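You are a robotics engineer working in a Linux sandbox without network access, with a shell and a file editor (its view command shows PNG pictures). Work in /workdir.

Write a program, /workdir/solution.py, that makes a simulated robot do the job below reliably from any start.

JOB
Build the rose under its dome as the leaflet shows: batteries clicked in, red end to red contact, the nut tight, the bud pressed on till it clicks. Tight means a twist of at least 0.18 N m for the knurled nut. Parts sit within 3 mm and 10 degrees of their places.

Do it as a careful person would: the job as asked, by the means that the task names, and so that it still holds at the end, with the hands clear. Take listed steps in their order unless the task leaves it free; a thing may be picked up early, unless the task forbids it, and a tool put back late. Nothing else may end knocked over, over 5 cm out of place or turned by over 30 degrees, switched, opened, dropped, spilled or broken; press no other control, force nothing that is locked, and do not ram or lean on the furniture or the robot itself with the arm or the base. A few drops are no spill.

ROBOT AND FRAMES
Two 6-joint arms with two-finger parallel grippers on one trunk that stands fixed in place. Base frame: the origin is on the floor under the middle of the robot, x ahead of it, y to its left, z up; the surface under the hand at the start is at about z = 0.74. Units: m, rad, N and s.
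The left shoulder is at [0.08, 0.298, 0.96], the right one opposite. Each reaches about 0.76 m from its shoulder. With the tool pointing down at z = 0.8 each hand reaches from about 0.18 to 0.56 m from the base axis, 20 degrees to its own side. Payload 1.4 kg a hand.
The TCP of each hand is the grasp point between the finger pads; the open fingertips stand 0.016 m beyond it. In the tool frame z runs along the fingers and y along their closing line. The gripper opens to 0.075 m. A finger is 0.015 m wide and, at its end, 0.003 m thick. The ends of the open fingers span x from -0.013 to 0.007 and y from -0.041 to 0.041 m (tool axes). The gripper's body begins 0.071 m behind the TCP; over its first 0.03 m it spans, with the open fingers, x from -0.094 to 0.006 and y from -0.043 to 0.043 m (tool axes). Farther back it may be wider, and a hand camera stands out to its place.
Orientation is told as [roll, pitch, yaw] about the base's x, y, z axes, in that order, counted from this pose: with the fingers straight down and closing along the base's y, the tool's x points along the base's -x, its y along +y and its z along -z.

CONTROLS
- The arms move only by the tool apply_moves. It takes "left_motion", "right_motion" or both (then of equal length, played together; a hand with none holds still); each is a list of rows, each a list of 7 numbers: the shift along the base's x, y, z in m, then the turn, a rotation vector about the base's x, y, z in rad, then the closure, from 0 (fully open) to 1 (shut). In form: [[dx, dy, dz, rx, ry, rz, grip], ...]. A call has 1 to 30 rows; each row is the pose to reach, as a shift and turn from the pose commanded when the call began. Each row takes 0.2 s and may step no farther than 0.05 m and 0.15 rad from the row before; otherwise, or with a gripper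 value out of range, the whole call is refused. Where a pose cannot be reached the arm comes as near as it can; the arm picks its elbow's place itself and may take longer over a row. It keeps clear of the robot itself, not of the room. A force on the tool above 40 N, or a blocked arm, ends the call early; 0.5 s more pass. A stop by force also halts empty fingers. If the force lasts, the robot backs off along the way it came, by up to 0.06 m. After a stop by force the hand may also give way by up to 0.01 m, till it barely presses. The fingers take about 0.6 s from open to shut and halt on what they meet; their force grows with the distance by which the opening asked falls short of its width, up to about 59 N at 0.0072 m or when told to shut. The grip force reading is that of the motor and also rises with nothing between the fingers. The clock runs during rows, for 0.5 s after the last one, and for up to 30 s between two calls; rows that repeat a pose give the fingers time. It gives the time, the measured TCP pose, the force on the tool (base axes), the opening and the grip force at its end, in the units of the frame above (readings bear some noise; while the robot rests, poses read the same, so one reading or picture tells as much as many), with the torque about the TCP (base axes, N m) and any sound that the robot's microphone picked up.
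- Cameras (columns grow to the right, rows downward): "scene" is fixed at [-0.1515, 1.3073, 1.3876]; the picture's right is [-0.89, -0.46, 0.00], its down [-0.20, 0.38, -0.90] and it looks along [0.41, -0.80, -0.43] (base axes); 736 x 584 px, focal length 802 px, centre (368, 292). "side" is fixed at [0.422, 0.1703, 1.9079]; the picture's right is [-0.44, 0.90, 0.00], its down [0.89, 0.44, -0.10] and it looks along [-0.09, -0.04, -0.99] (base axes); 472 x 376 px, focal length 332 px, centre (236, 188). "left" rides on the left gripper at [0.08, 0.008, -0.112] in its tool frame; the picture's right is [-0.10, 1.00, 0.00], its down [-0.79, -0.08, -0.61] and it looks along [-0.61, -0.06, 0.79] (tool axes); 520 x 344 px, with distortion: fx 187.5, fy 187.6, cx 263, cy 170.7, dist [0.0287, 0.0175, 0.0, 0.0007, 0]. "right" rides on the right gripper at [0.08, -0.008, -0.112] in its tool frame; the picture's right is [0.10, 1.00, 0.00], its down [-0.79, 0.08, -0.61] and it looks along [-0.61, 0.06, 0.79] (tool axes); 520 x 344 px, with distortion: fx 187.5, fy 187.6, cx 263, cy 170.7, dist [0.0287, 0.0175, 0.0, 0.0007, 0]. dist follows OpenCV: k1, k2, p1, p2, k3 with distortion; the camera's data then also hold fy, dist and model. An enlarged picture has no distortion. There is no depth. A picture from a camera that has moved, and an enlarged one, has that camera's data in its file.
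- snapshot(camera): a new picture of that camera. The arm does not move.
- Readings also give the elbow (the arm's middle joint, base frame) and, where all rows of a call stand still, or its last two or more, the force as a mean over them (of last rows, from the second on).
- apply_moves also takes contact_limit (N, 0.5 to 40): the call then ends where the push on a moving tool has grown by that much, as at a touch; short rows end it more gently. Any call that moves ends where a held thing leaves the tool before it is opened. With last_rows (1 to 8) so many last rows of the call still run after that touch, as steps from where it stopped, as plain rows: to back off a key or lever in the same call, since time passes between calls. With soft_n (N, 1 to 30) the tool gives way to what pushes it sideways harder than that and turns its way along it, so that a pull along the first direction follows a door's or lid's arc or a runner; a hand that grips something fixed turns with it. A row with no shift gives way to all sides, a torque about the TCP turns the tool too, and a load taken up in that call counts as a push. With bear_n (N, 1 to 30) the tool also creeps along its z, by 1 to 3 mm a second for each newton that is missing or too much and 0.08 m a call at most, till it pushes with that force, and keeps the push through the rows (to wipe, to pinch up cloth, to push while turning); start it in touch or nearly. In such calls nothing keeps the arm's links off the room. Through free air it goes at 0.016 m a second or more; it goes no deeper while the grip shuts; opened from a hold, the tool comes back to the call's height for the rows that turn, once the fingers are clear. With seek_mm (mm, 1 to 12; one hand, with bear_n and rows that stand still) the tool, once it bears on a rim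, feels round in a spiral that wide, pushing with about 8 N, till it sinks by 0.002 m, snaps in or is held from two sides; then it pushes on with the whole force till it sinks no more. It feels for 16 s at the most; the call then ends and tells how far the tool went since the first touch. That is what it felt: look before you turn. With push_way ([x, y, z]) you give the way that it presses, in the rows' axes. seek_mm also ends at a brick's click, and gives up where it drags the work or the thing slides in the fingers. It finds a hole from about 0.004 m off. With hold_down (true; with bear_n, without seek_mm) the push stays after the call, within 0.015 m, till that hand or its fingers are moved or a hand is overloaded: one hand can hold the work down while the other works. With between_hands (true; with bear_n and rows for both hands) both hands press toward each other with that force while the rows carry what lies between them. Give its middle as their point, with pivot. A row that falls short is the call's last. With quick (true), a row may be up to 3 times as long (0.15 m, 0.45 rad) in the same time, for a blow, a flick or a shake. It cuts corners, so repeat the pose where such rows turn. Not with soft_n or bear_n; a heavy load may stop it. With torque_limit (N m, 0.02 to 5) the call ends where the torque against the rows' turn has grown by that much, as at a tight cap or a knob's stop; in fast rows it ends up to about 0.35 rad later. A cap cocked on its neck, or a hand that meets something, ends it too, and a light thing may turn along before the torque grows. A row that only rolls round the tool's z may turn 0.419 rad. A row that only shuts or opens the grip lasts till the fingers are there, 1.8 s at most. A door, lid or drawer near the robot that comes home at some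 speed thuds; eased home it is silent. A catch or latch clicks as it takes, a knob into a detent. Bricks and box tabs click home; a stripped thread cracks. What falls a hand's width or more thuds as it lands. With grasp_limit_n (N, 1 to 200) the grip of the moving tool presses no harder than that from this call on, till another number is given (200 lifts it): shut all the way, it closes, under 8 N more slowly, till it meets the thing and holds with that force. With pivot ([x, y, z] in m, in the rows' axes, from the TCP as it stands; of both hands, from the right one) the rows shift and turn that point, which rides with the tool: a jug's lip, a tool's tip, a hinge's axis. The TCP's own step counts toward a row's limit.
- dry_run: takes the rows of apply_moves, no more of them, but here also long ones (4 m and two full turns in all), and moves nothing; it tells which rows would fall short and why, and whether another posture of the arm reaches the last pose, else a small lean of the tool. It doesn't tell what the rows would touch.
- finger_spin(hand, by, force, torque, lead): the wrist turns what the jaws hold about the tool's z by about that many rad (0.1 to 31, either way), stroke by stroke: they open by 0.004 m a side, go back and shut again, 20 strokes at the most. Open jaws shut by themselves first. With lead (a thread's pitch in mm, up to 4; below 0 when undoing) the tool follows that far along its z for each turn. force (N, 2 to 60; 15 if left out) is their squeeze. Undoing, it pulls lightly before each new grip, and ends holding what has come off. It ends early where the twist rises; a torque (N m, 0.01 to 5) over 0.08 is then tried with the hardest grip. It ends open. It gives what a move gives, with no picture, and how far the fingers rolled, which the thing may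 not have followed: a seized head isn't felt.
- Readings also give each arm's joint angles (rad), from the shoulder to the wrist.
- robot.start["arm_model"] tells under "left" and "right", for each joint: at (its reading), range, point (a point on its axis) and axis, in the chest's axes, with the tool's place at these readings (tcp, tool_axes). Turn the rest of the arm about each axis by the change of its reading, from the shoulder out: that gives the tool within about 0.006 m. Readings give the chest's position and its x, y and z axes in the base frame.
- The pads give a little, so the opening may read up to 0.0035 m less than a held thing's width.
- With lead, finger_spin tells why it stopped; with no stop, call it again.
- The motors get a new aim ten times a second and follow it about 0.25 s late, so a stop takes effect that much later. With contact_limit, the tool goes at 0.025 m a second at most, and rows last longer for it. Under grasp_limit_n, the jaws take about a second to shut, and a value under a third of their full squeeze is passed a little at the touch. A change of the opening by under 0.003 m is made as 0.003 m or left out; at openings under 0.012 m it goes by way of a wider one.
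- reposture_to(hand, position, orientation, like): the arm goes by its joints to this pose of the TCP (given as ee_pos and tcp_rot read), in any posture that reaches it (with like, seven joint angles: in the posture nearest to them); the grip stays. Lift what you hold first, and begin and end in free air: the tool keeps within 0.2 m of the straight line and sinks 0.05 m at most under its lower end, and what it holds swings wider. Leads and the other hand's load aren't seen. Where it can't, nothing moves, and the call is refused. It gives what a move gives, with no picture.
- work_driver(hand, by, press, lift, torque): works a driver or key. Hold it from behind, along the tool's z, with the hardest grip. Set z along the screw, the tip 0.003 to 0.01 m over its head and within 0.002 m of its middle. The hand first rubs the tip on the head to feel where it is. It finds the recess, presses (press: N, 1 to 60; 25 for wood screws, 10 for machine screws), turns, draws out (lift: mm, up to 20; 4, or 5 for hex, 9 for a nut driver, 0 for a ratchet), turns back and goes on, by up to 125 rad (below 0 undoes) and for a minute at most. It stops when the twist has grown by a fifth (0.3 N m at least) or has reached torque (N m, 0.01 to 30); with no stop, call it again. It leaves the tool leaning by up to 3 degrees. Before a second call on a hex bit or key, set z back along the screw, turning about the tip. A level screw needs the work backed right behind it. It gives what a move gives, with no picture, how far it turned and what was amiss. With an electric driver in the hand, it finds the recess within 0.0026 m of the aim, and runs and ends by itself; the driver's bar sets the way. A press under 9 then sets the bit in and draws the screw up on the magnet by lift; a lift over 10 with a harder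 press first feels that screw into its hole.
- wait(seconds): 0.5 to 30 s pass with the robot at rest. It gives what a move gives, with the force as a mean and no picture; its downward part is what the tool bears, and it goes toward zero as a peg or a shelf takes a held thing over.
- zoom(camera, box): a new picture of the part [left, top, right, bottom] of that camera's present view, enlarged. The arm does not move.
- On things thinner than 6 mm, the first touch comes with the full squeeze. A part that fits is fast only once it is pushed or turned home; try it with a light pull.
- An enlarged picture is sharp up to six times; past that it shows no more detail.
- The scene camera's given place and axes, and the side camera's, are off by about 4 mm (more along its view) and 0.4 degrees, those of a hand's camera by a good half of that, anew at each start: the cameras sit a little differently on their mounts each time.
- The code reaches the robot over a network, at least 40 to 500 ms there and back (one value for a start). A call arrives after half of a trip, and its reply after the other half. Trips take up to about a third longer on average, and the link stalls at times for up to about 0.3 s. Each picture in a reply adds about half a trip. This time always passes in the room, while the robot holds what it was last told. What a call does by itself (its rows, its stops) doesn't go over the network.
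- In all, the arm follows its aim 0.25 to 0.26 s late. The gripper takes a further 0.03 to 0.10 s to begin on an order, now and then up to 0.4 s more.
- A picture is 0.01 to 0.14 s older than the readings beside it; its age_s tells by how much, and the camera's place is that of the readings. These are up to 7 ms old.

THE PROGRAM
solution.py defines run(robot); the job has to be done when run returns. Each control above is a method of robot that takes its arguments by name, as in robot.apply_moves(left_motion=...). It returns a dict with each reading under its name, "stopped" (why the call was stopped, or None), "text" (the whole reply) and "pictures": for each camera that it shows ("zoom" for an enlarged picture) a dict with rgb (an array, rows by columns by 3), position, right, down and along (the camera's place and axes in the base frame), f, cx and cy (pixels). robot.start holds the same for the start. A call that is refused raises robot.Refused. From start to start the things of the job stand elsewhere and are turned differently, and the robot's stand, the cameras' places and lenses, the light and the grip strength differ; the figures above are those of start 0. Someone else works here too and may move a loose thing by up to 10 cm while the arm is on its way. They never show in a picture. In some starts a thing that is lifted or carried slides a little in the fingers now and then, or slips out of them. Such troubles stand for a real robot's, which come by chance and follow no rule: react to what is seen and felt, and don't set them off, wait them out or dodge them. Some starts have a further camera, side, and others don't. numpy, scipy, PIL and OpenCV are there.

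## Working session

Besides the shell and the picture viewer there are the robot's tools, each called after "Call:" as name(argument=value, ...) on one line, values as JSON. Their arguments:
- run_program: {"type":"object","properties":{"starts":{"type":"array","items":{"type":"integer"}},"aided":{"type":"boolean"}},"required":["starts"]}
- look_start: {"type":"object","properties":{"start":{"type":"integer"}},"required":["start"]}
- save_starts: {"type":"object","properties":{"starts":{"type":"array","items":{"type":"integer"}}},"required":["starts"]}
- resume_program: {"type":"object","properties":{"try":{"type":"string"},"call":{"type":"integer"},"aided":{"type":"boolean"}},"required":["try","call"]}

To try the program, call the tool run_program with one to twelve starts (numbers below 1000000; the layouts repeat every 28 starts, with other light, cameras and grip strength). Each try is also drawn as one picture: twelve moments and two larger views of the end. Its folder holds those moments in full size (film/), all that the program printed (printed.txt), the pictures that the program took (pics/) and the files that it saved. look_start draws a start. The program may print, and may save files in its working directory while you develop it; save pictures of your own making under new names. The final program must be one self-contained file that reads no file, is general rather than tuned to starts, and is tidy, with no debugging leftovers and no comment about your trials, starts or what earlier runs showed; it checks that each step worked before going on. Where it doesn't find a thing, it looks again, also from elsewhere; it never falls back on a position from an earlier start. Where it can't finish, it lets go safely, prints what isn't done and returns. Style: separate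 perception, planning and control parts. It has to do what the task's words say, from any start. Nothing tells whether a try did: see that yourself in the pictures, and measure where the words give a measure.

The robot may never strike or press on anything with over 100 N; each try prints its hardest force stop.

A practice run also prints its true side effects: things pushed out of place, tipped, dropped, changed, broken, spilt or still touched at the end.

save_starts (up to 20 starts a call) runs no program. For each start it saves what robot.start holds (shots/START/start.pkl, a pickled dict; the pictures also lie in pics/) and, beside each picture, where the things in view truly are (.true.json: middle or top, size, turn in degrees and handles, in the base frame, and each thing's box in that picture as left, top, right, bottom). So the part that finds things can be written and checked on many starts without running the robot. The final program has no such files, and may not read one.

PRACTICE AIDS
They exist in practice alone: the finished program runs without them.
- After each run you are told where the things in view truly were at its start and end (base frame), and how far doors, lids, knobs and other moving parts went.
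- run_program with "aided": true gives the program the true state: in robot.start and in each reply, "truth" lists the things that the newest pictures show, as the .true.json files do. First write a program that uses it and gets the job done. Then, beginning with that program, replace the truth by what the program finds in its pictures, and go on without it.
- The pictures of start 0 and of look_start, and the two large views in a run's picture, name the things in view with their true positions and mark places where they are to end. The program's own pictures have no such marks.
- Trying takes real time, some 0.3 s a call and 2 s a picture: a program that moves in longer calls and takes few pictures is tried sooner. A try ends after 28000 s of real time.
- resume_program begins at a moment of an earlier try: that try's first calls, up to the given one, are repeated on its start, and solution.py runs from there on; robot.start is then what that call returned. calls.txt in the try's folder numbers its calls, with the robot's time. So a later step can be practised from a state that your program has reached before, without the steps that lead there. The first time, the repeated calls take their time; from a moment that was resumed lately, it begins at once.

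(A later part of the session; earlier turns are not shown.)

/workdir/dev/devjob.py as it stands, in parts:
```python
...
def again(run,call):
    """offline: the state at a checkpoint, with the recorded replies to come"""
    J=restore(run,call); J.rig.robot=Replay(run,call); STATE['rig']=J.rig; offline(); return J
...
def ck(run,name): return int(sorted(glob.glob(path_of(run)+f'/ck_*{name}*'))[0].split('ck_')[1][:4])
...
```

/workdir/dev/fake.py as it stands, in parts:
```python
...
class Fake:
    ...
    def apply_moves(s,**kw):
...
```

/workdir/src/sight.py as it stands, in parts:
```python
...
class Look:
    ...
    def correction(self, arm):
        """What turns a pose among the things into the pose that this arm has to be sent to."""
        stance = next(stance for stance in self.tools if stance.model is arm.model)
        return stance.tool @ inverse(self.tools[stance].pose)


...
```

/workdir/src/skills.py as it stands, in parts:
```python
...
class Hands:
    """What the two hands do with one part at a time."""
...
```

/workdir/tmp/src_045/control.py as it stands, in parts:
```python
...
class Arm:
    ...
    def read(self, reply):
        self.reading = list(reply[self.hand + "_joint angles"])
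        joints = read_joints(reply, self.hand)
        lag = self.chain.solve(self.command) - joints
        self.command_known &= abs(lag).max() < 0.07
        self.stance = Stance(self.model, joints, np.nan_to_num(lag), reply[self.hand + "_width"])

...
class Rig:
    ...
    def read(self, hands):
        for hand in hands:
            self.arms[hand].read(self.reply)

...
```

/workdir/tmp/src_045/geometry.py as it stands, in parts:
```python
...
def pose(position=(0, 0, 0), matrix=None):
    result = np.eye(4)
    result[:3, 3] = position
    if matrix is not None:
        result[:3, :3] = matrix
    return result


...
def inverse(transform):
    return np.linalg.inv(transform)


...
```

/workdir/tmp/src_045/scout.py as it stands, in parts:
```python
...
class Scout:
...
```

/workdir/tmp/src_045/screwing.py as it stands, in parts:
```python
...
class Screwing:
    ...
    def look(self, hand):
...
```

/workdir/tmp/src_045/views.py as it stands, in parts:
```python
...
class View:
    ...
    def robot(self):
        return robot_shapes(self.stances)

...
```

```bash
cd /workdir && sed -n 1,251p src/control.py; cat > solution.py <<'E'
def run(robot):
    for c in (0.95,0.97,0.98,0.99,0.995,0.999,1.0):
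        robot.apply_moves(left_motion=[[0,0,0,0,0,0,0.8]])
        t=robot.apply_moves(left_motion=[[0,0,0,0,0,0,0.8]])['t']
        r=robot.apply_moves(left_motion=[[0,0,0,0,0,0,c]])
        w=robot.wait(seconds=1.5)
        print(c,round(75*(1-c),2),r['left_width'],r['left_grip_force'],round(r['t']-t,2),w['left_width'],w['left_grip_force'])
E
```

```text
import re
from contextlib import suppress
import numpy as np
from scipy.spatial.transform import Rotation
from geometry import *
from kinematics import *
from armmodel import *
from robotshape import *

# ----------------------------------------------------------------------------
# Rows for the arms, with their errors and their friction made up for.
# ----------------------------------------------------------------------------
FRICTION, FRICTION_BY_LOAD = np.array([[3.6, 1.5, 6.0, 4.3, 4.8, 4.5], [0, 1.15, 0, 0, 8.0, 0]]) * 1e-3
SAG, SAG_BY_LOAD = np.array([[-0.4, 0.8, -2.5, 1.8, 0, 0], [0, -0.28, 0, 0, -3.0, 0]]) * 1e-3
ROW_SHIFT, ROW_TURN, ROW_JOINT = 0.044, 0.13, 0.25
MOST_ROWS = 30
MOST_GIVE = 0.1
LEANS = np.array([np.eye(4)] + [turn(axis, angle * DEG) for angle in (0.5, 1, 2, 3, 4.5, 6, 8)
                                for axis in [UP, -UP, *[(np.cos(way), np.sin(way), 0) for way in np.arange(12) * 30 * DEG]]])


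def note(*words):  # dev
    pass  # dev


class Trouble(Exception):
    """A step did not go as planned."""


class Stance:
    """How an arm stands at rest: its readings, how far they lag the command, and its opening.

    The scatter is what pictures have shown of its joints' errors beyond the model.
    """

    scatter = np.zeros(6)

    def __init__(self, model, joints, lag, width):
        self.model, self.joints, self.lag, self.width = model, joints, lag, width

    @property
    def true_joints(self):
        return self.joints + self.scatter + self.model.joint_errors(self.joints, self.lag)

    @property
    def tool(self):
        return self.model.forward(self.true_joints)


class Arm:
    """What is known of one arm and what it was last told."""

    def __init__(self, model, reply):
        self.model, self.hand, self.chain = model, model.hand, model.chain
        self.command, self.command_known = read_tool(reply, self.hand), False
        self.closure, self.weight = 0.0, 0.0
        self.read(reply)

    def read(self, reply):
        self.reading = list(reply[self.hand + "_joint angles"])
        joints = read_joints(reply, self.hand)
        lag = self.chain.solve(self.command) - joints
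        self.command_known &= abs(lag).max() < 0.07
        self.stance = Stance(self.model, joints, np.nan_to_num(lag), reply[self.hand + "_width"])

    @property
    def pose(self):
        return self.stance.tool

    @property
    def joints(self):
        return self.stance.true_joints

    @property
    def width(self):
        return self.stance.width

    def opening(self, width):
        """Sets the opening for the rows to come."""
        self.closure = float(np.clip(1 - width / FULL_OPENING, 0, 1))

    def lags(self, joints, push):
        """How far the joints lag while the tool pushes with this force, and how much more as they move."""
        weight = self.model.weight_torques(joints)
        pushing = self.chain.jacobian(joints)[:3].T @ (push + self.weight * UP)
        return SAG + SAG_BY_LOAD * weight + pushing / JOINT_STIFFNESS, FRICTION + FRICTION_BY_LOAD * abs(weight - pushing)

    def commands(self, path, pushes=None):
        """Poses to command so that the true joints pass these angles in turn, with the tool pushing so."""
        before, poses = self.joints, []
        standing, friction = self.lags(before, np.zeros(3))
        drag = np.clip((self.stance.lag - standing) / friction, -1, 1)
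        for joints, push in zip(path, np.broadcast_to(0.0 if pushes is None else pushes, (len(path), 3))):
            drag = np.clip(drag + (joints - before) / 0.002, -1, 1)
            standing, friction = self.lags(joints, push)
            lag = standing + drag * friction
            readings = joints - self.model.joint_errors(joints - self.model.values[self.model.ZERO], lag)
            poses.append(self.chain.forward(readings + lag))
            before = joints
        return poses

    def paced(self, path, speed):
        """The joint angles for each row along a path from where the arm stands; speed 1 is the fastest."""
        corners = np.vstack([self.joints, path])
        parts = np.ceil(abs(np.diff(corners, axis=0)).max(1) / 0.03 + 1e-9).astype(int)
        dense = np.vstack([np.linspace(a, b, n, endpoint=False) for a, b, n in zip(corners, corners[1:], parts)]
                          + [corners[-1]])
        tools = self.chain.forward(dense)
        steps = np.max([np.linalg.norm(np.diff(tools[:, :3, 3], axis=0), axis=1) / ROW_SHIFT,
                        turn_angles(tools[1:], tools[:-1]) / ROW_TURN,
                        abs(np.diff(dense, axis=0)).max(1) / ROW_JOINT], 0)
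        way = np.r_[0, np.cumsum(steps + 1e-9)] / speed
        shares = np.r_[0.5, np.ones(max(0, int(np.ceil(way[-1] - 1.5)))), 0.65, 0.3, 0.1]
        marks = np.cumsum(shares) / shares.sum() * way[-1]
        return np.column_stack([np.interp(marks, way, angles) for angles in dense.T])

    def within_limits(self, poses):
        """These commands, with more put in where a row would be too long."""
        rows = [self.command]
        for goal in poses:
            step = difference(goal, rows[-1])
            parts = int(max(np.linalg.norm(step[:3]) / 0.049, np.linalg.norm(step[3:]) / 0.147)) + 1
            rows += [*between(rows[-1], goal, parts + 1)[1:-1], goal] if parts > 1 else [goal]
        return rows[1:]

    def eased(self, tool, pivot=FINGERTIP * UP):
        """The pose, leant about a point in its frame by as little as brings it within reach."""
        centre = pose(apply(tool, pivot))
        tools = centre @ LEANS @ inverse(centre) @ tool
        return tools[np.argmax(self.model.slack(self.model.solve(tools)) > 0.01)]

    def line(self, tools):
        """The joint angles on straight lines from where the tool is through these poses."""
        corners = [self.pose, *tools]
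        path = self.model.solve(np.vstack([between(a, b, 9)[1:] for a, b in zip(corners, corners[1:])]))
        if self.model.slack(path).min() < -0.01:
            raise Trouble(f"the {self.hand} arm cannot reach there")
        return path


class Rig:
    """The robot's controls; clicked tells whether a click has been heard since it was last cleared."""

    def __init__(self, robot, models):
        self.robot, self.reply = robot, robot.start
        self.arms = {hand: Arm(models[hand], robot.start) for hand in HANDS}
        self.clicked, self.time = False, 0.0

    def call(self, name, **arguments):
        try:
            self.reply = getattr(self.robot, name)(**arguments)
        except self.robot.Refused as refusal:
            raise Trouble(str(refusal))
        self.time = self.reply.get("t", self.time)
        self.clicked |= bool(re.search("snap|click", str(self.reply.get("heard"))))
        return self.reply

    def read(self, hands):
        for hand in hands:
            self.arms[hand].read(self.reply)

    def stances(self):
        return {hand: arm.stance for hand, arm in self.arms.items()}

    def play(self, poses, opening=None, **options):
        """Commands these poses for each hand, a row each; the fingers go to the opening once the hand is under way."""
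        poses = {hand: self.arms[hand].within_limits(goals) for hand, goals in poses.items()}
        count = max(map(len, poses.values()))
        for first in range(0, count, MOST_ROWS):
            motions, ends = {}, {}
            for hand, row_poses in poses.items():
                arm = self.arms[hand]
                rows = motions[hand + "_motion"] = []
                for row in range(first, min(count, first + MOST_ROWS)):
                    ends[hand] = row_poses[min(row, len(row_poses) - 1)]
                    if opening is not None and row == min(4, count // 2):
                        arm.opening(opening)
                    rows.append([*map(float, difference(ends[hand], arm.command)), arm.closure])
            reply = self.call("apply_moves", **motions, **options)
            stopped = reply["stopped"] or "; ".join(re.findall(".*out of reach.*", reply["text"]))
            if stopped:
                for hand, arm in self.arms.items():
                    arm.command, arm.command_known = read_tool(self.reply, hand), False
                self.read(HANDS)
                raise Trouble(stopped)
            for hand in poses:
                self.arms[hand].command = ends[hand]
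            self.read(poses)

    def regain(self, hand):
        """Makes the commanded pose known again; only in free air."""
        arm = self.arms[hand]
        if not arm.command_known:
            angles = Rotation.from_matrix(arm.command[:3, :3] @ TOOL_DOWN).as_euler("xyz")
            before = arm.pose  # dev
            with suppress(Trouble):
                self.call("reposture_to", hand=hand, position=arm.command[:3, 3].tolist(), orientation=angles.tolist(),
                          like=arm.reading)
                arm.command_known = True
            self.read([hand])
            note("regain", hand, difference(arm.pose, before), arm.command_known)  # dev

    def follow(self, paths, speed=1.0, opening=None):
        """Moves the hands along paths of true joint angles."""
        self.play({hand: self.arms[hand].commands(self.arms[hand].paced(path, speed)) for hand, path in paths.items()}, opening)

    def glide(self, hand, *tools, speed=0.3):
        """Moves the tool in straight lines through these poses."""
        self.follow({hand: self.arms[hand].line(tools)}, speed)

    def trim(self, hand, goal, point, within):
        """Corrects the tool until this point in its frame lies where it would at the goal."""
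        arm, aim = self.arms[hand], goal
        for _ in range(3):
            miss = apply(goal, point) - apply(arm.pose, point)
            if np.linalg.norm(miss * (1, 1, 0.5)) < within:
                return
            self.glide(hand, aim)
            aim = shifted(aim, 0.6 * (apply(goal, point) - apply(arm.pose, point)))

    def press(self, hand, goal, force):
        """Goes to a pose, pushes there with this force and eases off; gives the tool's pose at the height of the push."""
        arm = self.arms[hand]
        joints, rows = arm.line([goal])[-1], int(np.linalg.norm(force) / 4) + 2
        ramp = np.r_[np.linspace(0, 1, rows + 1)[1:], 1][:, None] * force
        self.play({hand: arm.commands(np.r_[np.linspace(arm.joints, joints, rows + 1)[1:], [joints]], ramp)})
        pressed = arm.pose
        self.play({hand: arm.commands([arm.joints] * (rows // 2), np.linspace(force, 0 * force, rows // 2 + 1)[1:])})
        return pressed

    def wipe(self, hand, goal, force):
        """Presses down where the tool is, moves to the goal against the friction, and eases off."""
        arm = self.arms[hand]
        path = arm.paced(arm.line([goal]), 0.2)
        push = force * (0.4 * unit(goal[:3, 3] - arm.pose[:3, 3]) - UP)
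        pushes = [*np.linspace(0 * UP, -force * UP, 3), *[push] * len(path), -force * UP, 0 * UP]
        self.play({hand: arm.commands([*[arm.joints] * 3, *path, *path[[-1, -1]]], np.array(pushes))})

    def unload(self, hand):
        """Stops making up for the weight of what the hand has set down."""
        arm = self.arms[hand]
        if arm.weight:
            self.play({hand: arm.commands([arm.joints] * 2, [arm.weight / 2 * -UP, arm.weight * -UP])})
            arm.weight = 0.0

    def open_to(self, hand, width):
        self.play({hand: [self.arms[hand].command]}, width)

    def shut(self, hand, force=200):
        self.arms[hand].closure = 1.0
        self.play({hand: [self.arms[hand].command]}, grasp_limit_n=force)
```

Call:
run_program(starts=[90])

```text
start 90: the program ran to its end; ended at 36 s after 28 calls; force stops 0; side effects: none; picture: runs/047_start90/film.png
truly, at the start (base frame, m): dome base middle [0.482, -0.109, 0.767], turned -82.0 degrees; battery cover middle [0.343, -0.411, 0.747], turned -113.0 degrees; rose stem middle [0.484, 0.027, 0.799], turned -85.0 degrees; rose leaf middle [0.286, 0.209, 0.745], turned 109.0 degrees; rose leaf middle [0.356, 0.324, 0.745], turned -21.0 degrees; rose leaf middle [0.274, 0.017, 0.745], turned 73.0 degrees; rose calyx middle [0.359, 0.218, 0.761], turned 84.0 degrees; outer petal middle [0.769, 0.154, 0.744], turned -177.0 degrees; outer petal middle [0.727, 0.262, 0.744], turned -156.0 degrees; outer petal middle [0.75, 0.027, 0.744], turned 132.0 degrees; outer petal middle [0.535, -0.205, 0.744], turned -59.0 degrees; large petal ring middle [0.596, 0.051, 0.76], turned 103.0 degrees; small petal ring middle [0.569, 0.326, 0.757], turned 41.0 degrees; clear dome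 middle [0.497, -0.452, 0.831], turned 178.0 degrees; battery middle [0.338, -0.136, 0.747], turned 22.0 degrees; battery middle [0.511, -0.348, 0.747], turned 48.0 degrees
truly, at the end (base frame, m): dome base middle [0.482, -0.109, 0.767], turned -82.0 degrees; battery cover middle [0.343, -0.411, 0.747], turned -113.0 degrees; rose stem middle [0.484, 0.027, 0.799], turned -85.0 degrees; rose leaf middle [0.286, 0.209, 0.745], turned 109.0 degrees; rose leaf middle [0.356, 0.324, 0.745], turned -21.0 degrees; rose leaf middle [0.274, 0.017, 0.745], turned 73.0 degrees; rose calyx middle [0.359, 0.218, 0.761], turned 84.0 degrees; outer petal middle [0.769, 0.154, 0.744], turned -177.0 degrees; outer petal middle [0.727, 0.262, 0.744], turned -156.0 degrees; outer petal middle [0.75, 0.027, 0.744], turned 132.0 degrees; outer petal middle [0.535, -0.205, 0.744], turned -59.0 degrees; large petal ring middle [0.596, 0.051, 0.76], turned 103.0 degrees; small petal ring middle [0.569, 0.326, 0.757], turned 41.0 degrees; clear dome middle [0.497, -0.452, 0.831], turned 178.0 degrees; battery middle [0.338, -0.136, 0.747], turned 22.0 degrees; battery middle [0.511, -0.348, 0.747], turned 48.0 degrees
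0.95 3.75 0.0048 0.1 0.8 0.0048 0.0
0.97 2.25 0.0013 0.1 1.1 0.0013 0.0
0.98 1.5 0.0006 0.1 1.1 0.0006 0.0
0.99 0.75 0.0 43.9 1.1 0.0 43.6
0.995 0.38 0.0 43.8 1.1 0.0 43.9
0.999 0.08 0.0 44.0 1.1 0.0 44.3
1.0 0.0 0.0 43.5 1.0 0.0 43.6
```

```bash
cd /workdir/dev && cat > t11.py <<'E'
from devjob import *
import devjob,far
devjob.show=lambda *a:None
out=[]
plain_pick,plain_take,plain_drag=Hands.pick,Hands.take,Hands.drag
S={}
def pick(s,thing,move,look,*a): S['c']=look.correction(s.arms[move.hand]); return plain_pick(s,thing,move,look,*a)
def take(s,hand,thing,grasp):
    arm=s.arms[hand]; tool=inverse(S['c'])@arm.pose; w=arm.width; n=s.rig.robot.n; ok=plain_take(s,hand,thing,grasp)
    if grasp.width<.02: out.append((f'{RUN[9:]}:{n} {ok}',tool,w,thing.pose.copy()))
    return ok
Hands.pick,Hands.take=pick,take
RUN=sys.argv[1]
far.begin=lambda robot:again(RUN,ck(RUN,'start'))
plain=Scout.search
def search(s,*a):
    if s.rig.robot.n>int(sys.argv[2]): raise End('enough')
    return plain(s,*a)
Scout.search=search
try: far.run(None)
except End as e: print(e)
pickle.dump(out,open(f'../tmp/pinch_{RUN}.pkl','wb')); print([o[0] for o in out])
E
export OMP_NUM_THREADS=1; (timeout 400 python3 t11.py 046_start103 140 | tail -2); timeout 500 python3 t11.py 046_start90 260 | tail -2; python3 t8.py ../tmp/pinch_046_start103.pkl ../tmp/pinch_046_start90.pkl
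```

```text
enough
['103:109 False', '103:136 True']
enough
['90:154 True', '90:257 False']
```

View /workdir/tmp/a.jpg

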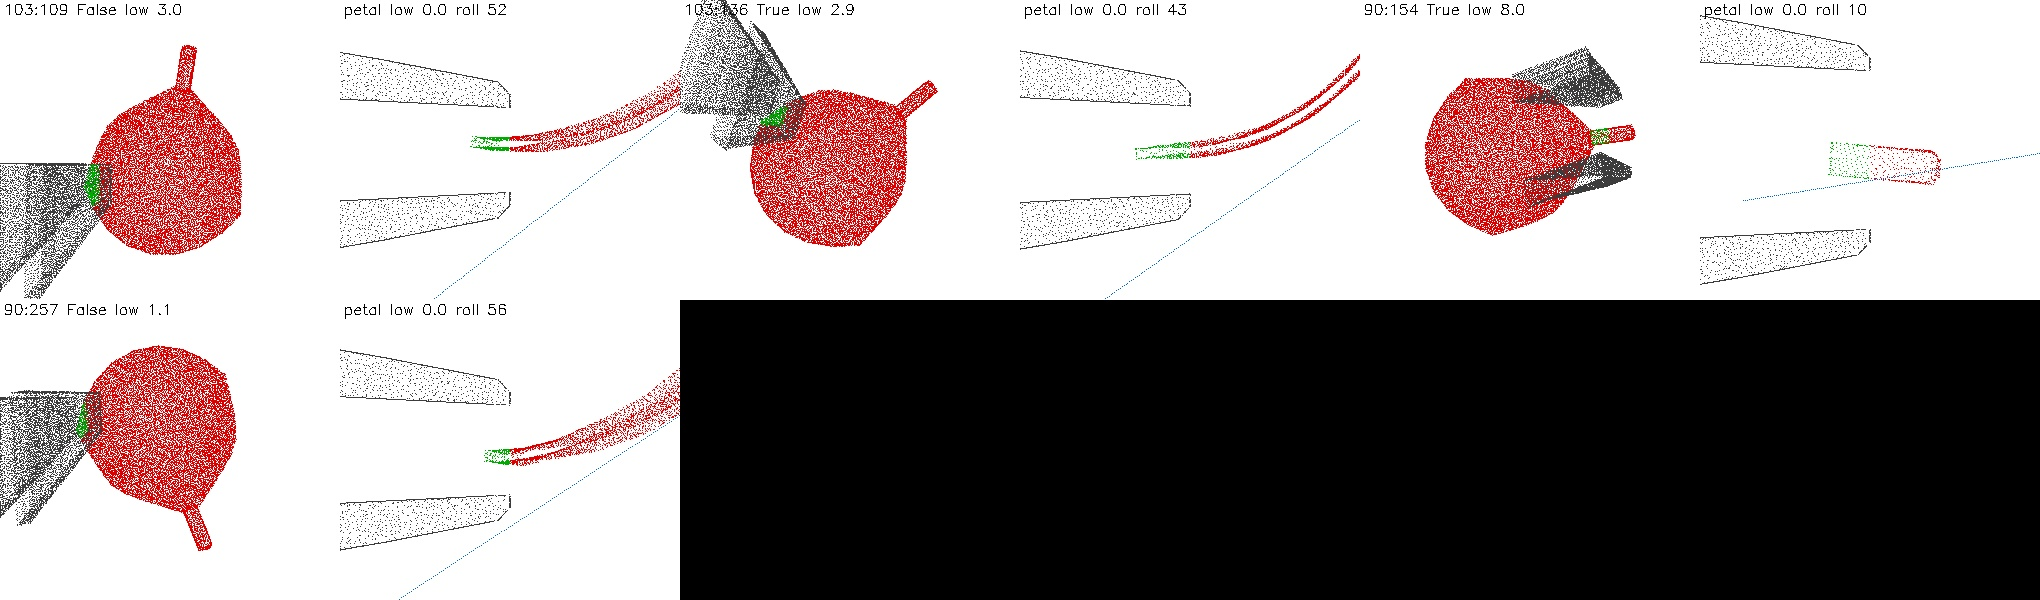

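```bash
cd /workdir && cat > solution.py <<'E'
def run(robot):
    row=lambda c,z=0:[0,0,z,0,0,0,c]
    for cs in ([.9],[.93],[.95],[.96],[.97],[.975],[.98],[.983],[.986],[.95],[.85,.9,.94,.98],[.84,.88,.92,.95,.98]):
        a=robot.apply_moves(left_motion=[row(.8)])
        r=robot.apply_moves(left_motion=[row(c) for c in cs])
        print(cs,a['left_width'],round(75*(1-cs[-1]),2),r['left_width'],r['left_grip_force'],round(r['t']-a['t'],2))
    for c in (.95,.97,.98,.985):
        a=robot.apply_moves(left_motion=[row(.8)])
        r=robot.apply_moves(left_motion=[row(c,.002)])
        print('moving',c,a['left_width'],round(75*(1-c),2),r['left_width'],r['left_grip_force'],round(r['t']-a['t'],2),robot.wait(seconds=.5)['left_width'])
    print(r['text'])
E
```

```text
(no output)
```

Call:
run_program(starts=[90,103])

```text
start 90: the program ran to its end; ended at 41 s after 36 calls; force stops 0; side effects: none; picture: runs/048_start90/film.png
truly, at the start (base frame, m): dome base middle [0.482, -0.109, 0.767], turned -82.0 degrees; battery cover middle [0.343, -0.411, 0.747], turned -113.0 degrees; rose stem middle [0.484, 0.027, 0.799], turned -85.0 degrees; rose leaf middle [0.286, 0.209, 0.745], turned 109.0 degrees; rose leaf middle [0.356, 0.324, 0.745], turned -21.0 degrees; rose leaf middle [0.274, 0.017, 0.745], turned 73.0 degrees; rose calyx middle [0.359, 0.218, 0.761], turned 84.0 degrees; outer petal middle [0.769, 0.154, 0.744], turned -177.0 degrees; outer petal middle [0.727, 0.262, 0.744], turned -156.0 degrees; outer petal middle [0.75, 0.027, 0.744], turned 132.0 degrees; outer petal middle [0.535, -0.205, 0.744], turned -59.0 degrees; large petal ring middle [0.596, 0.051, 0.76], turned 103.0 degrees; small petal ring middle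 [0.569, 0.326, 0.757], turned 41.0 degrees; clear dome middle [0.497, -0.452, 0.831], turned 178.0 degrees; battery middle [0.338, -0.136, 0.747], turned 22.0 degrees; battery middle [0.511, -0.348, 0.747], turned 48.0 degrees
truly, at the end (base frame, m): dome base middle [0.482, -0.109, 0.767], turned -82.0 degrees; battery cover middle [0.343, -0.411, 0.747], turned -113.0 degrees; rose stem middle [0.484, 0.027, 0.799], turned -85.0 degrees; rose leaf middle [0.286, 0.209, 0.745], turned 109.0 degrees; rose leaf middle [0.356, 0.324, 0.745], turned -21.0 degrees; rose leaf middle [0.274, 0.017, 0.745], turned 73.0 degrees; rose calyx middle [0.359, 0.218, 0.761], turned 84.0 degrees; outer petal middle [0.769, 0.154, 0.744], turned -177.0 degrees; outer petal middle [0.727, 0.262, 0.744], turned -156.0 degrees; outer petal middle [0.75, 0.027, 0.744], turned 132.0 degrees; outer petal middle [0.535, -0.205, 0.744], turned -59.0 degrees; large petal ring middle [0.596, 0.051, 0.76], turned 103.0 degrees; small petal ring middle [0.569, 0.326, 0.757], turned 41.0 degrees; clear dome middle [0.497, -0.452, 0.831], turned 178.0 degrees; battery middle [0.338, -0.136, 0.747], turned 22.0 degrees; battery middle [0.511, -0.348, 0.747], turned 48.0 degrees
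[0.9] 0.0154 7.5 0.0067 0.1 0.9
[0.93] 0.0147 5.25 0.0054 0.0 1.1
[0.95] 0.0154 3.75 0.0029 0.0 1.1
[0.96] 0.0147 3.0 0.0035 0.0 0.9
[0.97] 0.0144 2.25 0.0029 0.1 1.1
[0.975] 0.015 1.88 0.0019 0.0 1.1
[0.98] 0.015 1.5 0.0019 0.1 1.0
[0.983] 0.015 1.28 0.0 43.3 1.1
[0.986] 0.015 1.05 0.0 43.7 1.0
[0.95] 0.015 3.75 0.0038 0.0 1.0
[0.85, 0.9, 0.94, 0.98] 0.015 1.5 0.001 0.1 1.8
[0.84, 0.88, 0.92, 0.95, 0.98] 0.015 1.5 0.0019 0.1 2.8
moving 0.95 0.0147 3.75 0.0038 0.1 1.4 0.0038
moving 0.97 0.0147 2.25 0.0013 0.0 0.9 0.0013
moving 0.98 0.0154 1.5 0.0006 0.0 1.4 0.0006
moving 0.985 0.0147 1.13 0.0 44.1 0.8 0.0
t: 39.4
left_ee_pos: [0.2829, 0.1758, 1.0016]
left_tcp_rot: [-0.005, 0.004, 0.002]
left_force: [-0.1, -0.4, -1.0]
left_torque: [0.01, 0.0, 0.01]
left_width: 0.0
left_grip_force: 44.1
left_joint angles: [0.433, 0.087, 0.0, 1.649, 1.405, 1.566, 0.433]
left_elbow: [0.0989, 0.2819, 1.2231]
right_ee_pos: [0.2803, -0.4359, 0.9631]
right_tcp_rot: [-0.01, 0.002, -0.003]
right_force: [0.4, 0.0, -0.1]
right_torque: [0.04, 0.0, 0.02]
right_width: 0.0749
right_grip_force: 0.1
right_joint angles: [-0.469, 0.094, 0.0, 1.794, 1.248, 1.581, -0.466]
right_elbow: [0.1, -0.32, 1.2231]
left joints allow a turn about the tool's z of: [2.618, -1.571]
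chest position: [-0.0001, 0.0, 0.9601]
chest axes: [[1.0, 0.0, 0.0], [0.0, 1.0, 0.0], [0.0, 0.0, 1.0]]

start 103: the program ran to its end; ended at 42 s after 36 calls; force stops 0; side effects: none; picture: runs/048_start103/film.png
truly, at the start (base frame, m): dome base middle [0.461, -0.204, 0.767], turned -93.0 degrees; battery cover middle [0.374, -0.516, 0.747], turned 12.0 degrees; rose stem middle [0.485, -0.081, 0.799], turned -85.0 degrees; rose leaf middle [0.285, -0.147, 0.745], turned -168.0 degrees; rose leaf middle [0.433, 0.073, 0.749], turned 93.0 degrees; rose leaf middle [0.621, -0.053, 0.745], turned -95.0 degrees; rose calyx middle [0.644, 0.198, 0.75], turned -21.0 degrees; outer petal middle [0.71, 0.027, 0.744], turned 172.0 degrees; outer petal middle [0.704, 0.144, 0.744], turned -98.0 degrees; outer petal middle [0.567, 0.186, 0.744], turned 120.0 degrees; outer petal middle [0.516, -0.28, 0.744], turned -100.0 degrees; large petal ring middle [0.49, 0.112, 0.776], turned 101.0 degrees; small petal ring middle [0.509, 0.222, 0.757], turned 167.0 degrees; clear dome middle [0.571, -0.512, 0.831], turned 16.0 degrees; battery middle [0.617, -0.192, 0.747], turned 55.0 degrees; battery middle [0.458, -0.394, 0.747], turned -35.0 degrees
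truly, at the end (base frame, m): dome base middle [0.461, -0.204, 0.767], turned -93.0 degrees; battery cover middle [0.374, -0.516, 0.747], turned 12.0 degrees; rose stem middle [0.485, -0.081, 0.799], turned -85.0 degrees; rose leaf middle [0.285, -0.147, 0.745], turned -168.0 degrees; rose leaf middle [0.433, 0.073, 0.749], turned 93.0 degrees; rose leaf middle [0.621, -0.053, 0.745], turned -95.0 degrees; rose calyx middle [0.644, 0.198, 0.75], turned -21.0 degrees; outer petal middle [0.71, 0.027, 0.744], turned 172.0 degrees; outer petal middle [0.704, 0.144, 0.744], turned -98.0 degrees; outer petal middle [0.567, 0.186, 0.744], turned 120.0 degrees; outer petal middle [0.516, -0.28, 0.744], turned -100.0 degrees; large petal ring middle [0.49, 0.112, 0.776], turned 101.0 degrees; small petal ring middle [0.509, 0.222, 0.757], turned 167.0 degrees; clear dome middle [0.571, -0.512, 0.831], turned 16.0 degrees; battery middle [0.617, -0.192, 0.747], turned 55.0 degrees; battery middle [0.458, -0.394, 0.747], turned -35.0 degrees
[0.9] 0.0148 7.5 0.0074 0.0 0.9
[0.93] 0.0155 5.25 0.0047 0.0 1.0
[0.95] 0.0148 3.75 0.0034 0.1 1.1
[0.96] 0.0155 3.0 0.0029 0.2 1.1
[0.97] 0.0148 2.25 0.0016 0.1 1.0
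[0.975] 0.0146 1.88 0.0013 0.1 1.3
[0.98] 0.0153 1.5 0.0005 0.1 1.1
[0.983] 0.0146 1.28 0.0 44.6 1.1
[0.986] 0.0149 1.05 0.0 44.2 1.1
[0.95] 0.0149 3.75 0.004 0.0 1.1
[0.85, 0.9, 0.94, 0.98] 0.0149 1.5 0.011 0.1 2.1
[0.84, 0.88, 0.92, 0.95, 0.98] 0.0151 1.5 0.0076 3.5 2.8
moving 0.95 0.0148 3.75 0.0036 0.1 0.9 0.0036
moving 0.97 0.0146 2.25 0.0031 0.1 1.4 0.0031
moving 0.98 0.0151 1.5 0.0022 0.1 0.9 0.0022
moving 0.985 0.0151 1.13 0.0 41.9 1.4 0.0
t: 40.8
left_ee_pos: [0.315, 0.1113, 0.9734]
left_tcp_rot: [0.004, -0.005, -0.004]
left_force: [-1.1, 0.7, -2.2]
left_torque: [0.01, -0.04, -0.01]
left_width: 0.0
left_grip_force: 41.9
left_joint angles: [0.565, 0.311, 0.0, 1.491, 1.337, 1.576, 0.562]
left_elbow: [0.1449, 0.246, 1.211]
right_ee_pos: [0.3389, -0.2062, 0.9663]
right_tcp_rot: [-0.002, -0.012, -0.017]
right_force: [0.2, 0.1, 0.1]
right_torque: [-0.02, -0.03, 0.01]
right_width: 0.0751
right_grip_force: 0.0
right_joint angles: [0.283, 0.234, 0.0, 1.614, 1.281, 1.576, 0.3]
right_elbow: [0.138, -0.277, 1.217]
left joints allow a turn about the tool's z of: [2.793, -1.396]
chest position: [-0.0001, 0.0, 0.9601]
chest axes: [[1.0, 0.0, 0.0], [0.0, 1.0, 0.0], [0.0, 0.0, 1.0]]
```

```bash
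cd /workdir && python3 - <<'E'
import glob,re
for f in sorted(glob.glob('runs/04[0-6]_*/notes.txt')+glob.glob('runs/03[5-9]_*/notes.txt')):
    L=open(f).read().split('\n')
    for i,l in enumerate(L):
        m=re.search(r'PLAN (\w+) petal (\w+) ([\d.]+) ([\d.]+) w ([\d.]+) makeshift None',l)
        if m and float(m[5])<20:
            rest=[]
            for k in L[i+1:i+14]:
                if 'PLAN' in k or 'handover' in k or 'stage' in k: break
                if 'shut' in k or 'TROUBLE' in k or 'found' in k or 'at grasp' in k: rest.append(k.split('] ',1)[1].replace('at grasp ','').replace('TROUBLE','!')[:34])
            print(f[5:17].ljust(13),l.split()[0],m[3],m[4],'w',m[5],'|'.join(rest)[:170])
E
```

```text
035_start38/  [624] 2.0 48.8 w 3.7 [-3.3 1.2 -4. ] elbow 0.69|[1. 0.5 2.1] elbow 0.66|shut 0.0 39.1|! the fingers missed the petal
035_start38/  [634] 2.8 58.0 w 4.1 
035_start38/  [637] 2.6 50.9 w 4.2 [-0.1 -0.2 1. ] elbow 0.87|shut 0.0 4.7|! the fingers missed the petal|found petal 0.75 [733.6 75.5 743.9
035_start38/  [666] 2.5 46.2 w 2.1 [-1.1 0.9 -1.2] elbow 0.70|shut 0.6 49.3
035_start39/  [461] 1.7 45.3 w 5.2 [-0.3 0.8 0.1] elbow 1.74|shut 2.9 40.9
035_start39/  [613] 0.9 50.4 w 2.0 [0.8 0.9 1.4] elbow 0.92|shut 1.0 52.8
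035_start39/  [652] 2.0 44.4 w 5.3 [-0.3 0.9 0.2] elbow 1.43|shut 2.9 38.4
035_start40/  [482] 1.2 41.8 w 2.6 [0.2 1.1 0.7] elbow 0.98|shut 1.6 35.7
035_start42/  [596] 1.9 55.1 w 5.2 [-0.2 1.8 0.1] elbow 0.58|shut 0.0 4.1|! the fingers missed the petal
035_start42/  [605] 3.1 54.5 w 5.5 [-1.1 0.7 0.8] elbow 0.69|shut 2.8 33.9
035_start87/  [632] 1.4 37.1 w 5.4 [-0.5 -1.5 1. ] elbow 0.90|shut 0.0 37.0|! the fingers missed the petal
035_start87/  [729] 1.4 52.8 w 2.5 [0.3 1.4 0.4] elbow 0.88|shut 1.5 50.3
035_start89/  [635] 1.0 46.6 w 2.2 [1. 1.4 1.7] elbow 1.11|[ 0.6 0.8 -1. ] elbow 1.10|shut 1.9 35.7
036_start43/  [599] 1.9 32.5 w 5.1 [ 1.4 -1.5 0.9] elbow 0.92|[-1.6 0.1 -1.1] elbow 0.92|shut 1.9 33.2
036_start46/  [510] 0.5 9.3 w 4.3 [ 1. -1.2 0.1] elbow 2.24|shut 3.1 34.7
036_start49/  [554] 1.2 44.7 w 2.3 [ 1.4 1.2 -0. ] elbow 1.20|shut 1.4 36.5
040_start53/  [578] 2.5 50.2 w 5.4 [-0.7 0.5 -0. ] elbow 0.63|shut 0.0 19.0|! the fingers missed the petal
040_start53/  [586] 2.3 41.3 w 5.5 
040_start53/  [589] 2.1 38.8 w 3.5 [-1. 1.1 0.1] elbow 0.82|shut 1.8 30.4|! stopped in row 4 (right hand): t|! the petal is not where it was|found petal 0.61 [673.2 -47.6 744.
040_start54/  [575] 0.7 46.7 w 4.4 [0.2 1.1 0.4] elbow 1.02|shut 2.7 57.6
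040_start55/  [545] 1.3 52.0 w 2.8 [0.4 1.1 0.5] elbow 0.74|shut 1.8 34.4
040_start56/  [574] 1.1 43.0 w 4.5 [-1.8 -0.4 -0.5] elbow 0.84|shut 2.9 36.6
040_start67/  [577] 1.0 50.4 w 2.0 [0.2 1.7 0.9] elbow 0.94|shut 1.2 39.1
040_start75/  [576] 1.0 44.0 w 2.2 [0.3 0.8 0.8] elbow 0.95|shut 1.3 35.5
040_start75/  [611] 1.3 52.4 w 2.2 [ 0.5 -0.5 0.8] elbow 0.77|shut 1.3 35.7|! stopped in row 8 (left hand): th|! the petal is not where it was|found petal 0.71 [485.4 128.3 772.
041_start103  [586] 1.1 53.6 w 2.0 [-0.1 0.5 0.5] elbow 1.15|shut 1.6 35.3
041_start103  [631] 1.3 58.5 w 2.0 [0.2 0.3 1.5] elbow 1.09|shut 1.3 35.3
041_start115  [857] 1.7 53.7 w 2.9 [0.7 0.6 0.4] elbow 0.89|shut 1.4 49.8
041_start117  [560] 1.0 46.6 w 2.1 [0. 0.9 0.2] elbow 1.13|shut 1.9 36.3
041_start129  [827] 2.0 20.5 w 3.3 [0.9 0.9 1.8] elbow 1.20|shut 0.0 26.2|! the fingers missed the petal
041_start60/  [574] 1.0 47.3 w 2.0 [0.3 2.6 0.5] elbow 1.03|[-0.7 0.1 -0.6] elbow 1.03|shut 1.6 50.7
041_start62/  [571] 2.5 64.4 w 2.4 [-0. 1.8 -0.3] elbow 0.90|shut 0.7 56.7
041_start62/  [660] 2.0 53.2 w 4.9 [ 1. 2.2 -0.1] elbow 0.65|[-0.4 -0.2 0.1] elbow 0.63|shut 3.0 34.5
041_start65/  [615] 1.1 52.5 w 2.3 
041_start65/  [619] 3.2 31.3 w 2.5 [0.2 1. 1.1] elbow 0.64|shut 0.0 44.0|! the fingers missed the petal
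041_start65/  [628] 1.8 36.2 w 2.9 [-0.8 0.3 0.2] elbow 1.22|shut 0.0 100.0|! the fingers missed the petal
041_start65/  [638] 2.6 53.1 w 2.3 [-0.2 0.4 -0.7] elbow 1.25|shut 1.5 34.6
041_start95/  [631] 0.9 52.9 w 2.0 [0.6 1. 2.4] elbow 1.01|[ 0.6 -1.2 1. ] elbow 1.01|shut 2.0 42.6
043_start119  [590] 0.9 42.2 w 2.2 [0.2 0.8 0.4] elbow 0.85|shut 1.8 33.9
043_start298  [569] 1.2 45.1 w 4.6 [ 0.7 -1.4 0.5] elbow 0.71|shut 2.8 34.1
044_start74/  [622] 1.2 44.5 w 4.6 [ 0.8 -1.1 0.3] elbow 0.78|shut 2.9 34.7
044_start79/  [534] 1.4 36.6 w 4.2 [0.5 0.1 1. ] elbow 1.13|shut 2.9 33.7
044_start79/  [569] 2.0 21.6 w 4.9 [-2.3 0.5 0.8] elbow 0.78|[1.3 0.1 0.7] elbow 0.75|shut 2.9 34.3
044_start80/  [581] 1.4 35.6 w 14.5 [-0.8 0.9 2.4] elbow 1.18|[-2.2 -0.1 2.3] elbow 1.19|[1.4 0.4 2.4] elbow 1.18|shut 12.4 35.8
044_start81/  [641] 2.2 50.2 w 5.4 [-0.1 0.4 -0.7] elbow 0.61|shut 2.9 33.8
044_start82/  [584] 1.1 48.1 w 4.6 [-1.3 1.2 -1.4] elbow 0.76|[-0.8 2.3 0.2] elbow 0.74|shut 2.9 34.5
044_start83/  [550] 1.3 52.0 w 2.7 [-0.4 1.2 0.8] elbow 0.76|shut 1.7 54.5
044_start84/  [607] 0.9 40.5 w 4.9 [-2.3 1.5 -0.4] elbow 1.06|[-0.7 0. -0.5] elbow 1.05|shut 2.9 35.7
045_start88/  [517] 1.0 42.3 w 2.2 [-1.2 -1.7 0.3] elbow 0.79|shut 1.3 51.5
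045_start90/  [509] 2.4 62.6 w 2.5 [-0. -0.2 -0.4] elbow 0.80|shut 1.0 56.9
045_start90/  [561] 1.8 55.1 w 4.5 [-0.9 -1. -0.7] elbow 0.83|shut 0.0 0.3|! the fingers missed the petal|found petal 0.63 [722.3 251.4 743.
045_start90/  [590] 2.0 47.6 w 4.2 [-0.7 0.6 1.4] elbow 0.89|shut 0.0 28.3|! the fingers missed the petal
045_start90/  [598] 1.9 52.8 w 4.2 
045_start90/  [601] 1.7 55.0 w 4.4 [ 0.4 -0. 0.5] elbow 0.73|shut 2.9 35.1
045_start90/  [848] 2.5 50.5 w 3.7 [ 0.7 1.4 -0.6] elbow 0.71|shut 0.0 9.2|! the fingers missed the petal
045_start93/  [936] 1.6 44.8 w 2.5 [ 0.2 -1.8 0.9] elbow 1.14|shut 1.9 34.3
045_start94/  [609] 2.0 49.7 w 4.7 [ 0.1 -0.8 -2.3] elbow 0.74|[-1.7 -0.8 -1.2] elbow 0.76|shut 1.1 50.4
045_start96/  [495] 0.9 48.0 w 2.0 [-1.2 1.4 0.3] elbow 0.87|shut 1.5 36.1
045_start96/  [544] 0.6 38.1 w 4.4 [ 0.5 0.5 -0.3] elbow 0.91|shut 0.0 9.9|! the fingers missed the petal|found petal 0.68 [606.3 192.9 744.
045_start97/  [569] 2.3 54.6 w 4.3 
045_start97/  [601] 2.3 52.0 w 4.2 
045_start97/  [612] 1.7 47.4 w 4.1 [-0. 1.1 0.2] elbow 0.71|shut 2.7 52.8|! stopped in row 5 (left hand): th|! the petal is not where it was|found petal 0.60 [749.3 151.6 748.
045_start97/  [643] 2.1 63.0 w 2.5 [ 0. -0.1 -0.3] elbow 0.84|shut 0.0 40.7|! the fingers missed the petal
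045_start97/  [651] 2.5 49.8 w 3.3 [0.5 0.3 1. ] elbow 0.81|shut 0.0 0.0|! the fingers missed the petal|! the petal cannot be picked up|! the petal cannot be picked up|found petal 0.78 [754.7 134. 753. 
045_start97/  [692] 1.4 58.5 w 2.8 
045_start97/  [695] 3.2 53.6 w 3.4 
045_start97/  [697] 1.9 60.8 w 2.0 
045_start97/  [699] 3.3 56.4 w 3.1 [-0.2 0.7 0.7] elbow 0.77|shut 0.0 0.0|! the fingers missed the petal
045_start97/  [706] 3.7 48.8 w 3.1 [0.1 0.7 0.4] elbow 0.70|shut 0.0 31.2|! the fingers missed the petal
045_start97/  [713] 4.4 56.4 w 2.2 [0.2 1.2 0.4] elbow 0.72|shut 0.0 28.8|! the fingers missed the petal
045_start98/  [597] 2.5 54.5 w 5.5 [-0.2 1.4 0.2] elbow 0.53|shut 2.9 37.8
046_start103  [103] 1.1 53.6 w 2.0 [1.1 2.1 0. ] elbow 1.15|[-0.9 0.2 -0.3] elbow 1.14|shut 0.0 18.0|! the fingers missed the petal|found petal 0.72 [857.6 215. 744.5
046_start103  [132] 1.3 52.4 w 2.2 [0.3 0.4 0.5] elbow 0.76|shut 1.6 36.0|! the petal cannot be picked up|! the petal cannot be picked up|! the petal cannot be picked up|! the petal cannot be picked up|! t
046_start111  [102] 1.6 61.7 w 2.0 [0.4 0.7 0.6] elbow 0.68|shut 1.8 34.7
046_start118  [142] 1.4 58.5 w 2.0 [-0.1 0.9 -0.6] elbow 0.81|shut 0.9 50.0
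046_start123  [101] 1.0 53.1 w 2.0 [-0.7 2.2 0.2] elbow 0.85|[1.1 0.9 2. ] elbow 0.84|shut 1.9 52.6
046_start146  [123] 1.5 58.5 w 2.0 [ 0.3 1.2 -0.1] elbow 0.89|shut 1.3 35.2
046_start146  [206] 1.7 58.6 w 2.1 [-0.3 0.4 1.5] elbow 0.70|shut 2.3 34.2
046_start87/  [117] 1.7 53.7 w 2.9 [ 0.5 -0.2 0.3] elbow 0.91|shut 1.8 50.3
046_start90/  [150] 2.1 54.5 w 4.6 [ 1.3 -0.9 1.3] elbow 0.75|shut 2.6 56.9|! the petal cannot be picked up|! the petal cannot be picked up
046_start90/  [251] 2.8 57.7 w 2.0 [ 0.7 -1. 1.1] elbow 0.74|shut 0.0 32.2|! the fingers missed the petal
046_start90/  [261] 3.0 59.2 w 2.5 ! the petal is not where it was|found petal 0.73 [897.9 125.9 745.|! the petal cannot be picked up|! the petal cannot be picked up|! the petal cannot be picked up|! the p
```

```bash
cd /workdir && sed -n 175,268p src/spotting.py; cat src/cameras.py | sed -n 20,74p
```

```text
def grounded(kind, transform):
    """The pose raised out of the table if it sinks in."""
    return shifted(transform, UP * max(0, TABLE_HEIGHT - apply(transform, kind.mesh.points)[:, 2].min()))


def silhouette_gains(kind, lying, centre, shifts, views, scenery):
    """How well the views' colours bear out each attitude with its middle at each shift from the centre."""
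    mesh = kind.mesh
    cell = max(1.4 * MM, mesh.radius / 16)
    points, faces = mesh.scatter(cell * 0.9)
    colours, channels = np.unique(mesh.colours[faces], return_inverse=True)
    size = int(mesh.radius / cell) + 1
    half = size + int(np.linalg.norm(shifts, axis=1).max() / cell)
    patches = [Patch(view, centre, cell, half, colours, scenery) for view in views]
    gains = np.zeros((len(lying), len(shifts)), np.float32)
    for first in range(0, len(lying), ATTITUDES_AT_ONCE):
        batch = slice(first, first + ATTITUDES_AT_ONCE)
        clouds = apply(lying[batch], points).astype(np.float32)
        gains[batch] = sum(patch.gains(clouds, channels, shifts, size) for patch in patches)
    return gains


def ranked_poses(kind, lying, places, gains, least_turn):
    """The attitudes that differ by this angle or more, each at its best place, the best first."""
    best, places = gains.max(1), places[gains.argmax(1)]
    floor = best.max() - 0.3 * abs(best.max())
    while best.max() > floor:
        index = best.argmax()
        yield shifted(lying[index], places[index])
        apart = turn_angles(lying, lying[index]) if kind.symmetry == 1 else np.arccos(
            np.clip(lying[:, :3, 2] @ lying[index, :3, 2], -1, 1))
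        best[apart < least_turn] = -np.inf


def likely_poses(kind, spot, views, scenery):
    """The poses at rest on a level top near this spot whose silhouettes suit the views, the best first."""
    lying = attitudes(kind)
    heights = -(lying[:, 2, :3] @ kind.mesh.points.T).min(1) - lying[:, 2, 3]
    centre = spot + heights.mean() * UP
    sideways = np.arange(-21, 22, 3) * MM
    levels = np.arange(heights.min() - MM, heights.max() + 19 * MM, 3 * MM)
    shifts = np.stack(np.meshgrid(sideways, sideways, levels - heights.mean()), -1).reshape(-1, 3)
    gains = silhouette_gains(kind, lying, centre, shifts, views, scenery)
    ground = surroundings(scenery, centre, 0.05)
    near = cdist((centre + shifts)[::len(levels), :2], ground[:, :2]) < 0.4 * kind.mesh.radius
    props = (near * (ground[:, 2] - spot[2])).max(1, initial=0).repeat(len(levels))
    middles = shifts[:, 2] + heights.mean()
    gains[(middles + 3 * MM < heights[:, None]) | (middles - props - 3 * MM > heights[:, None])] = -np.inf
    gains[:len(kind.rests) * TURNS] *= 1.08
    return ranked_poses(kind, lying, centre + shifts, gains, 25 * DEG)


def ball_grid(count):
    """The points of a cubic grid within the unit ball, so many steps from the middle to the rim."""
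    points = np.stack(np.meshgrid(*[np.linspace(-1, 1, 2 * count + 1)] * 3), -1).reshape(-1, 3)
    return points[np.linalg.norm(points, axis=1) < 1.01]


def nearby_poses(kind, transform, views, scenery):
    """The poses near this one whose silhouettes suit the views, the best first."""
    turns, shifts = ball_grid(4), ball_grid(8)
    turns = turns if kind.symmetry else turns[turns[:, 2] == 0]
    lying = np.array([pose(matrix=transform[:3, :3] @ rotation(44 * DEG * way)) @ pose(-kind.mesh.middle) for way in turns])
    centre = apply(transform, kind.mesh.middle)
    gains = silhouette_gains(kind, lying, centre, 16 * MM * shifts, views, scenery)
    gains *= 1 - 0.05 * ((turns ** 2).sum(1)[:, None] + (shifts ** 2).sum(1))
    return ranked_poses(kind, lying, centre + 16 * MM * shifts, gains, 14 * DEG)


def free_link(kind, transform, shift, angle):
    """A link for a loose part that turns about the part's middle; a round part gets no spin."""
    about = adjoint(pose(kind.mesh.middle))
    return Link(transform, about @ spread(shift, [angle, angle, angle if kind.symmetry else 1e-4]) @ about.T)


def fit_part(kind, transform, views, scenery, reaches=(4 * MM, 2.5 * MM, 1.5 * MM)):
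    """The pose that fits the pictures' edges, and the share of the outline that does; less if little of it shows."""
    link = free_link(kind, transform, 6 * MM, 15 * DEG)
    links = [link]
    fit = Fit([(view, kind.mesh, links) for view in views], lambda view: scenery + view.robot).solve(reaches)
    share, count = fit.agreement(link)
    return link.pose, share * min(1, count / 70)


def spun_to_marks(kind, transform, views):
    """The pose turned about its axis so that its marks of other colours lie where the views show them."""
    points, faces = kind.mesh.scatter(2 * MM)
    colours = kind.mesh.colours[faces]
    marked = (colours != kind.colour) & (kind.mesh.normals[faces, 2] > -0.5)
    poses = np.array([transform @ turn(UP, spin) for spin in np.arange(0, 2 * np.pi / kind.symmetry, 3 * DEG)])
    shares = votes(views, apply(poses, points[marked]))
    return poses[sum(shares[:, colours[marked] == colour, colour].mean(1) for colour in set(colours[marked])).argmax()]
        self.palettes = {}

    def balance(self, views):
        """Learns each camera's colour cast from these pictures of the bench."""
        for camera in self.lenses:
            self.palettes[camera] = Palette(table_tint([view.rgb for view in views if view.camera == camera]))
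        for view in views:
            view.palette = self.palettes[view.camera]

    def take(self, camera, box=None):
        if box is None:
            picture = self.rig.call("snapshot", camera=camera)["pictures"][camera]
        else:
            picture = self.rig.call("zoom", camera=camera, box=[float(edge) for edge in box])["pictures"]["zoom"]
        view = View(camera, picture, self.rig.stances())
        view.palette = self.palettes.get(camera)
        self.calibration.place([view])
        return view

    def lens(self, camera):
        """The camera's whole view as it stands now; only its geometry is up to date."""
        view = self.lenses[camera]
        view.stances = self.rig.stances()
        self.calibration.pin([view])
        return view

    def enlarge(self, camera, points):
        """A picture that just holds these points, or None if they are out of view."""
        lens = self.lens(camera)
        pixels = lens.project(points)
        if not lens.inside(pixels.mean(0), 4):
            return None
        low, high = np.clip([pixels.min(0), pixels.max(0)], 0, lens.size)
        span = lens.size * np.clip(((high - low) / lens.size).max() * 1.1, 1 / SHARPEST_ZOOM, 1)
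        corner = np.clip((low + high - span) / 2, 0, lens.size - span)
        return self.take(camera, [*corner, *(corner + span)])

    def beyond_fingers(self, hand):
        """The upper half of a hand camera's view, enlarged."""
        width, height = self.lenses[hand].size
        return [self.take(hand, [left, 0, left + width / 2, height / 2]) for left in (0, width / 2)]

    def tiles(self, camera, points, zoom):
        """Enlarged pictures that between them show these points."""
        lens = self.lens(camera)
        pixels = lens.project(points)
        pixels = pixels[lens.inside(pixels)]
        span, views = lens.size / zoom, []
        corners = np.stack(np.meshgrid(*np.linspace(0, lens.size - span, 16).T), -1).reshape(-1, 2)
        shown = ((pixels[:, None] >= corners) & (pixels[:, None] <= corners + span)).all(-1)
        while shown.sum(0).max(initial=0) > 0.03 * len(pixels):
            best = shown.sum(0).argmax()
            views.append(self.take(camera, [*corners[best], *(corners[best] + span)]))
            shown = shown[~shown[:, best]]
        return views
```

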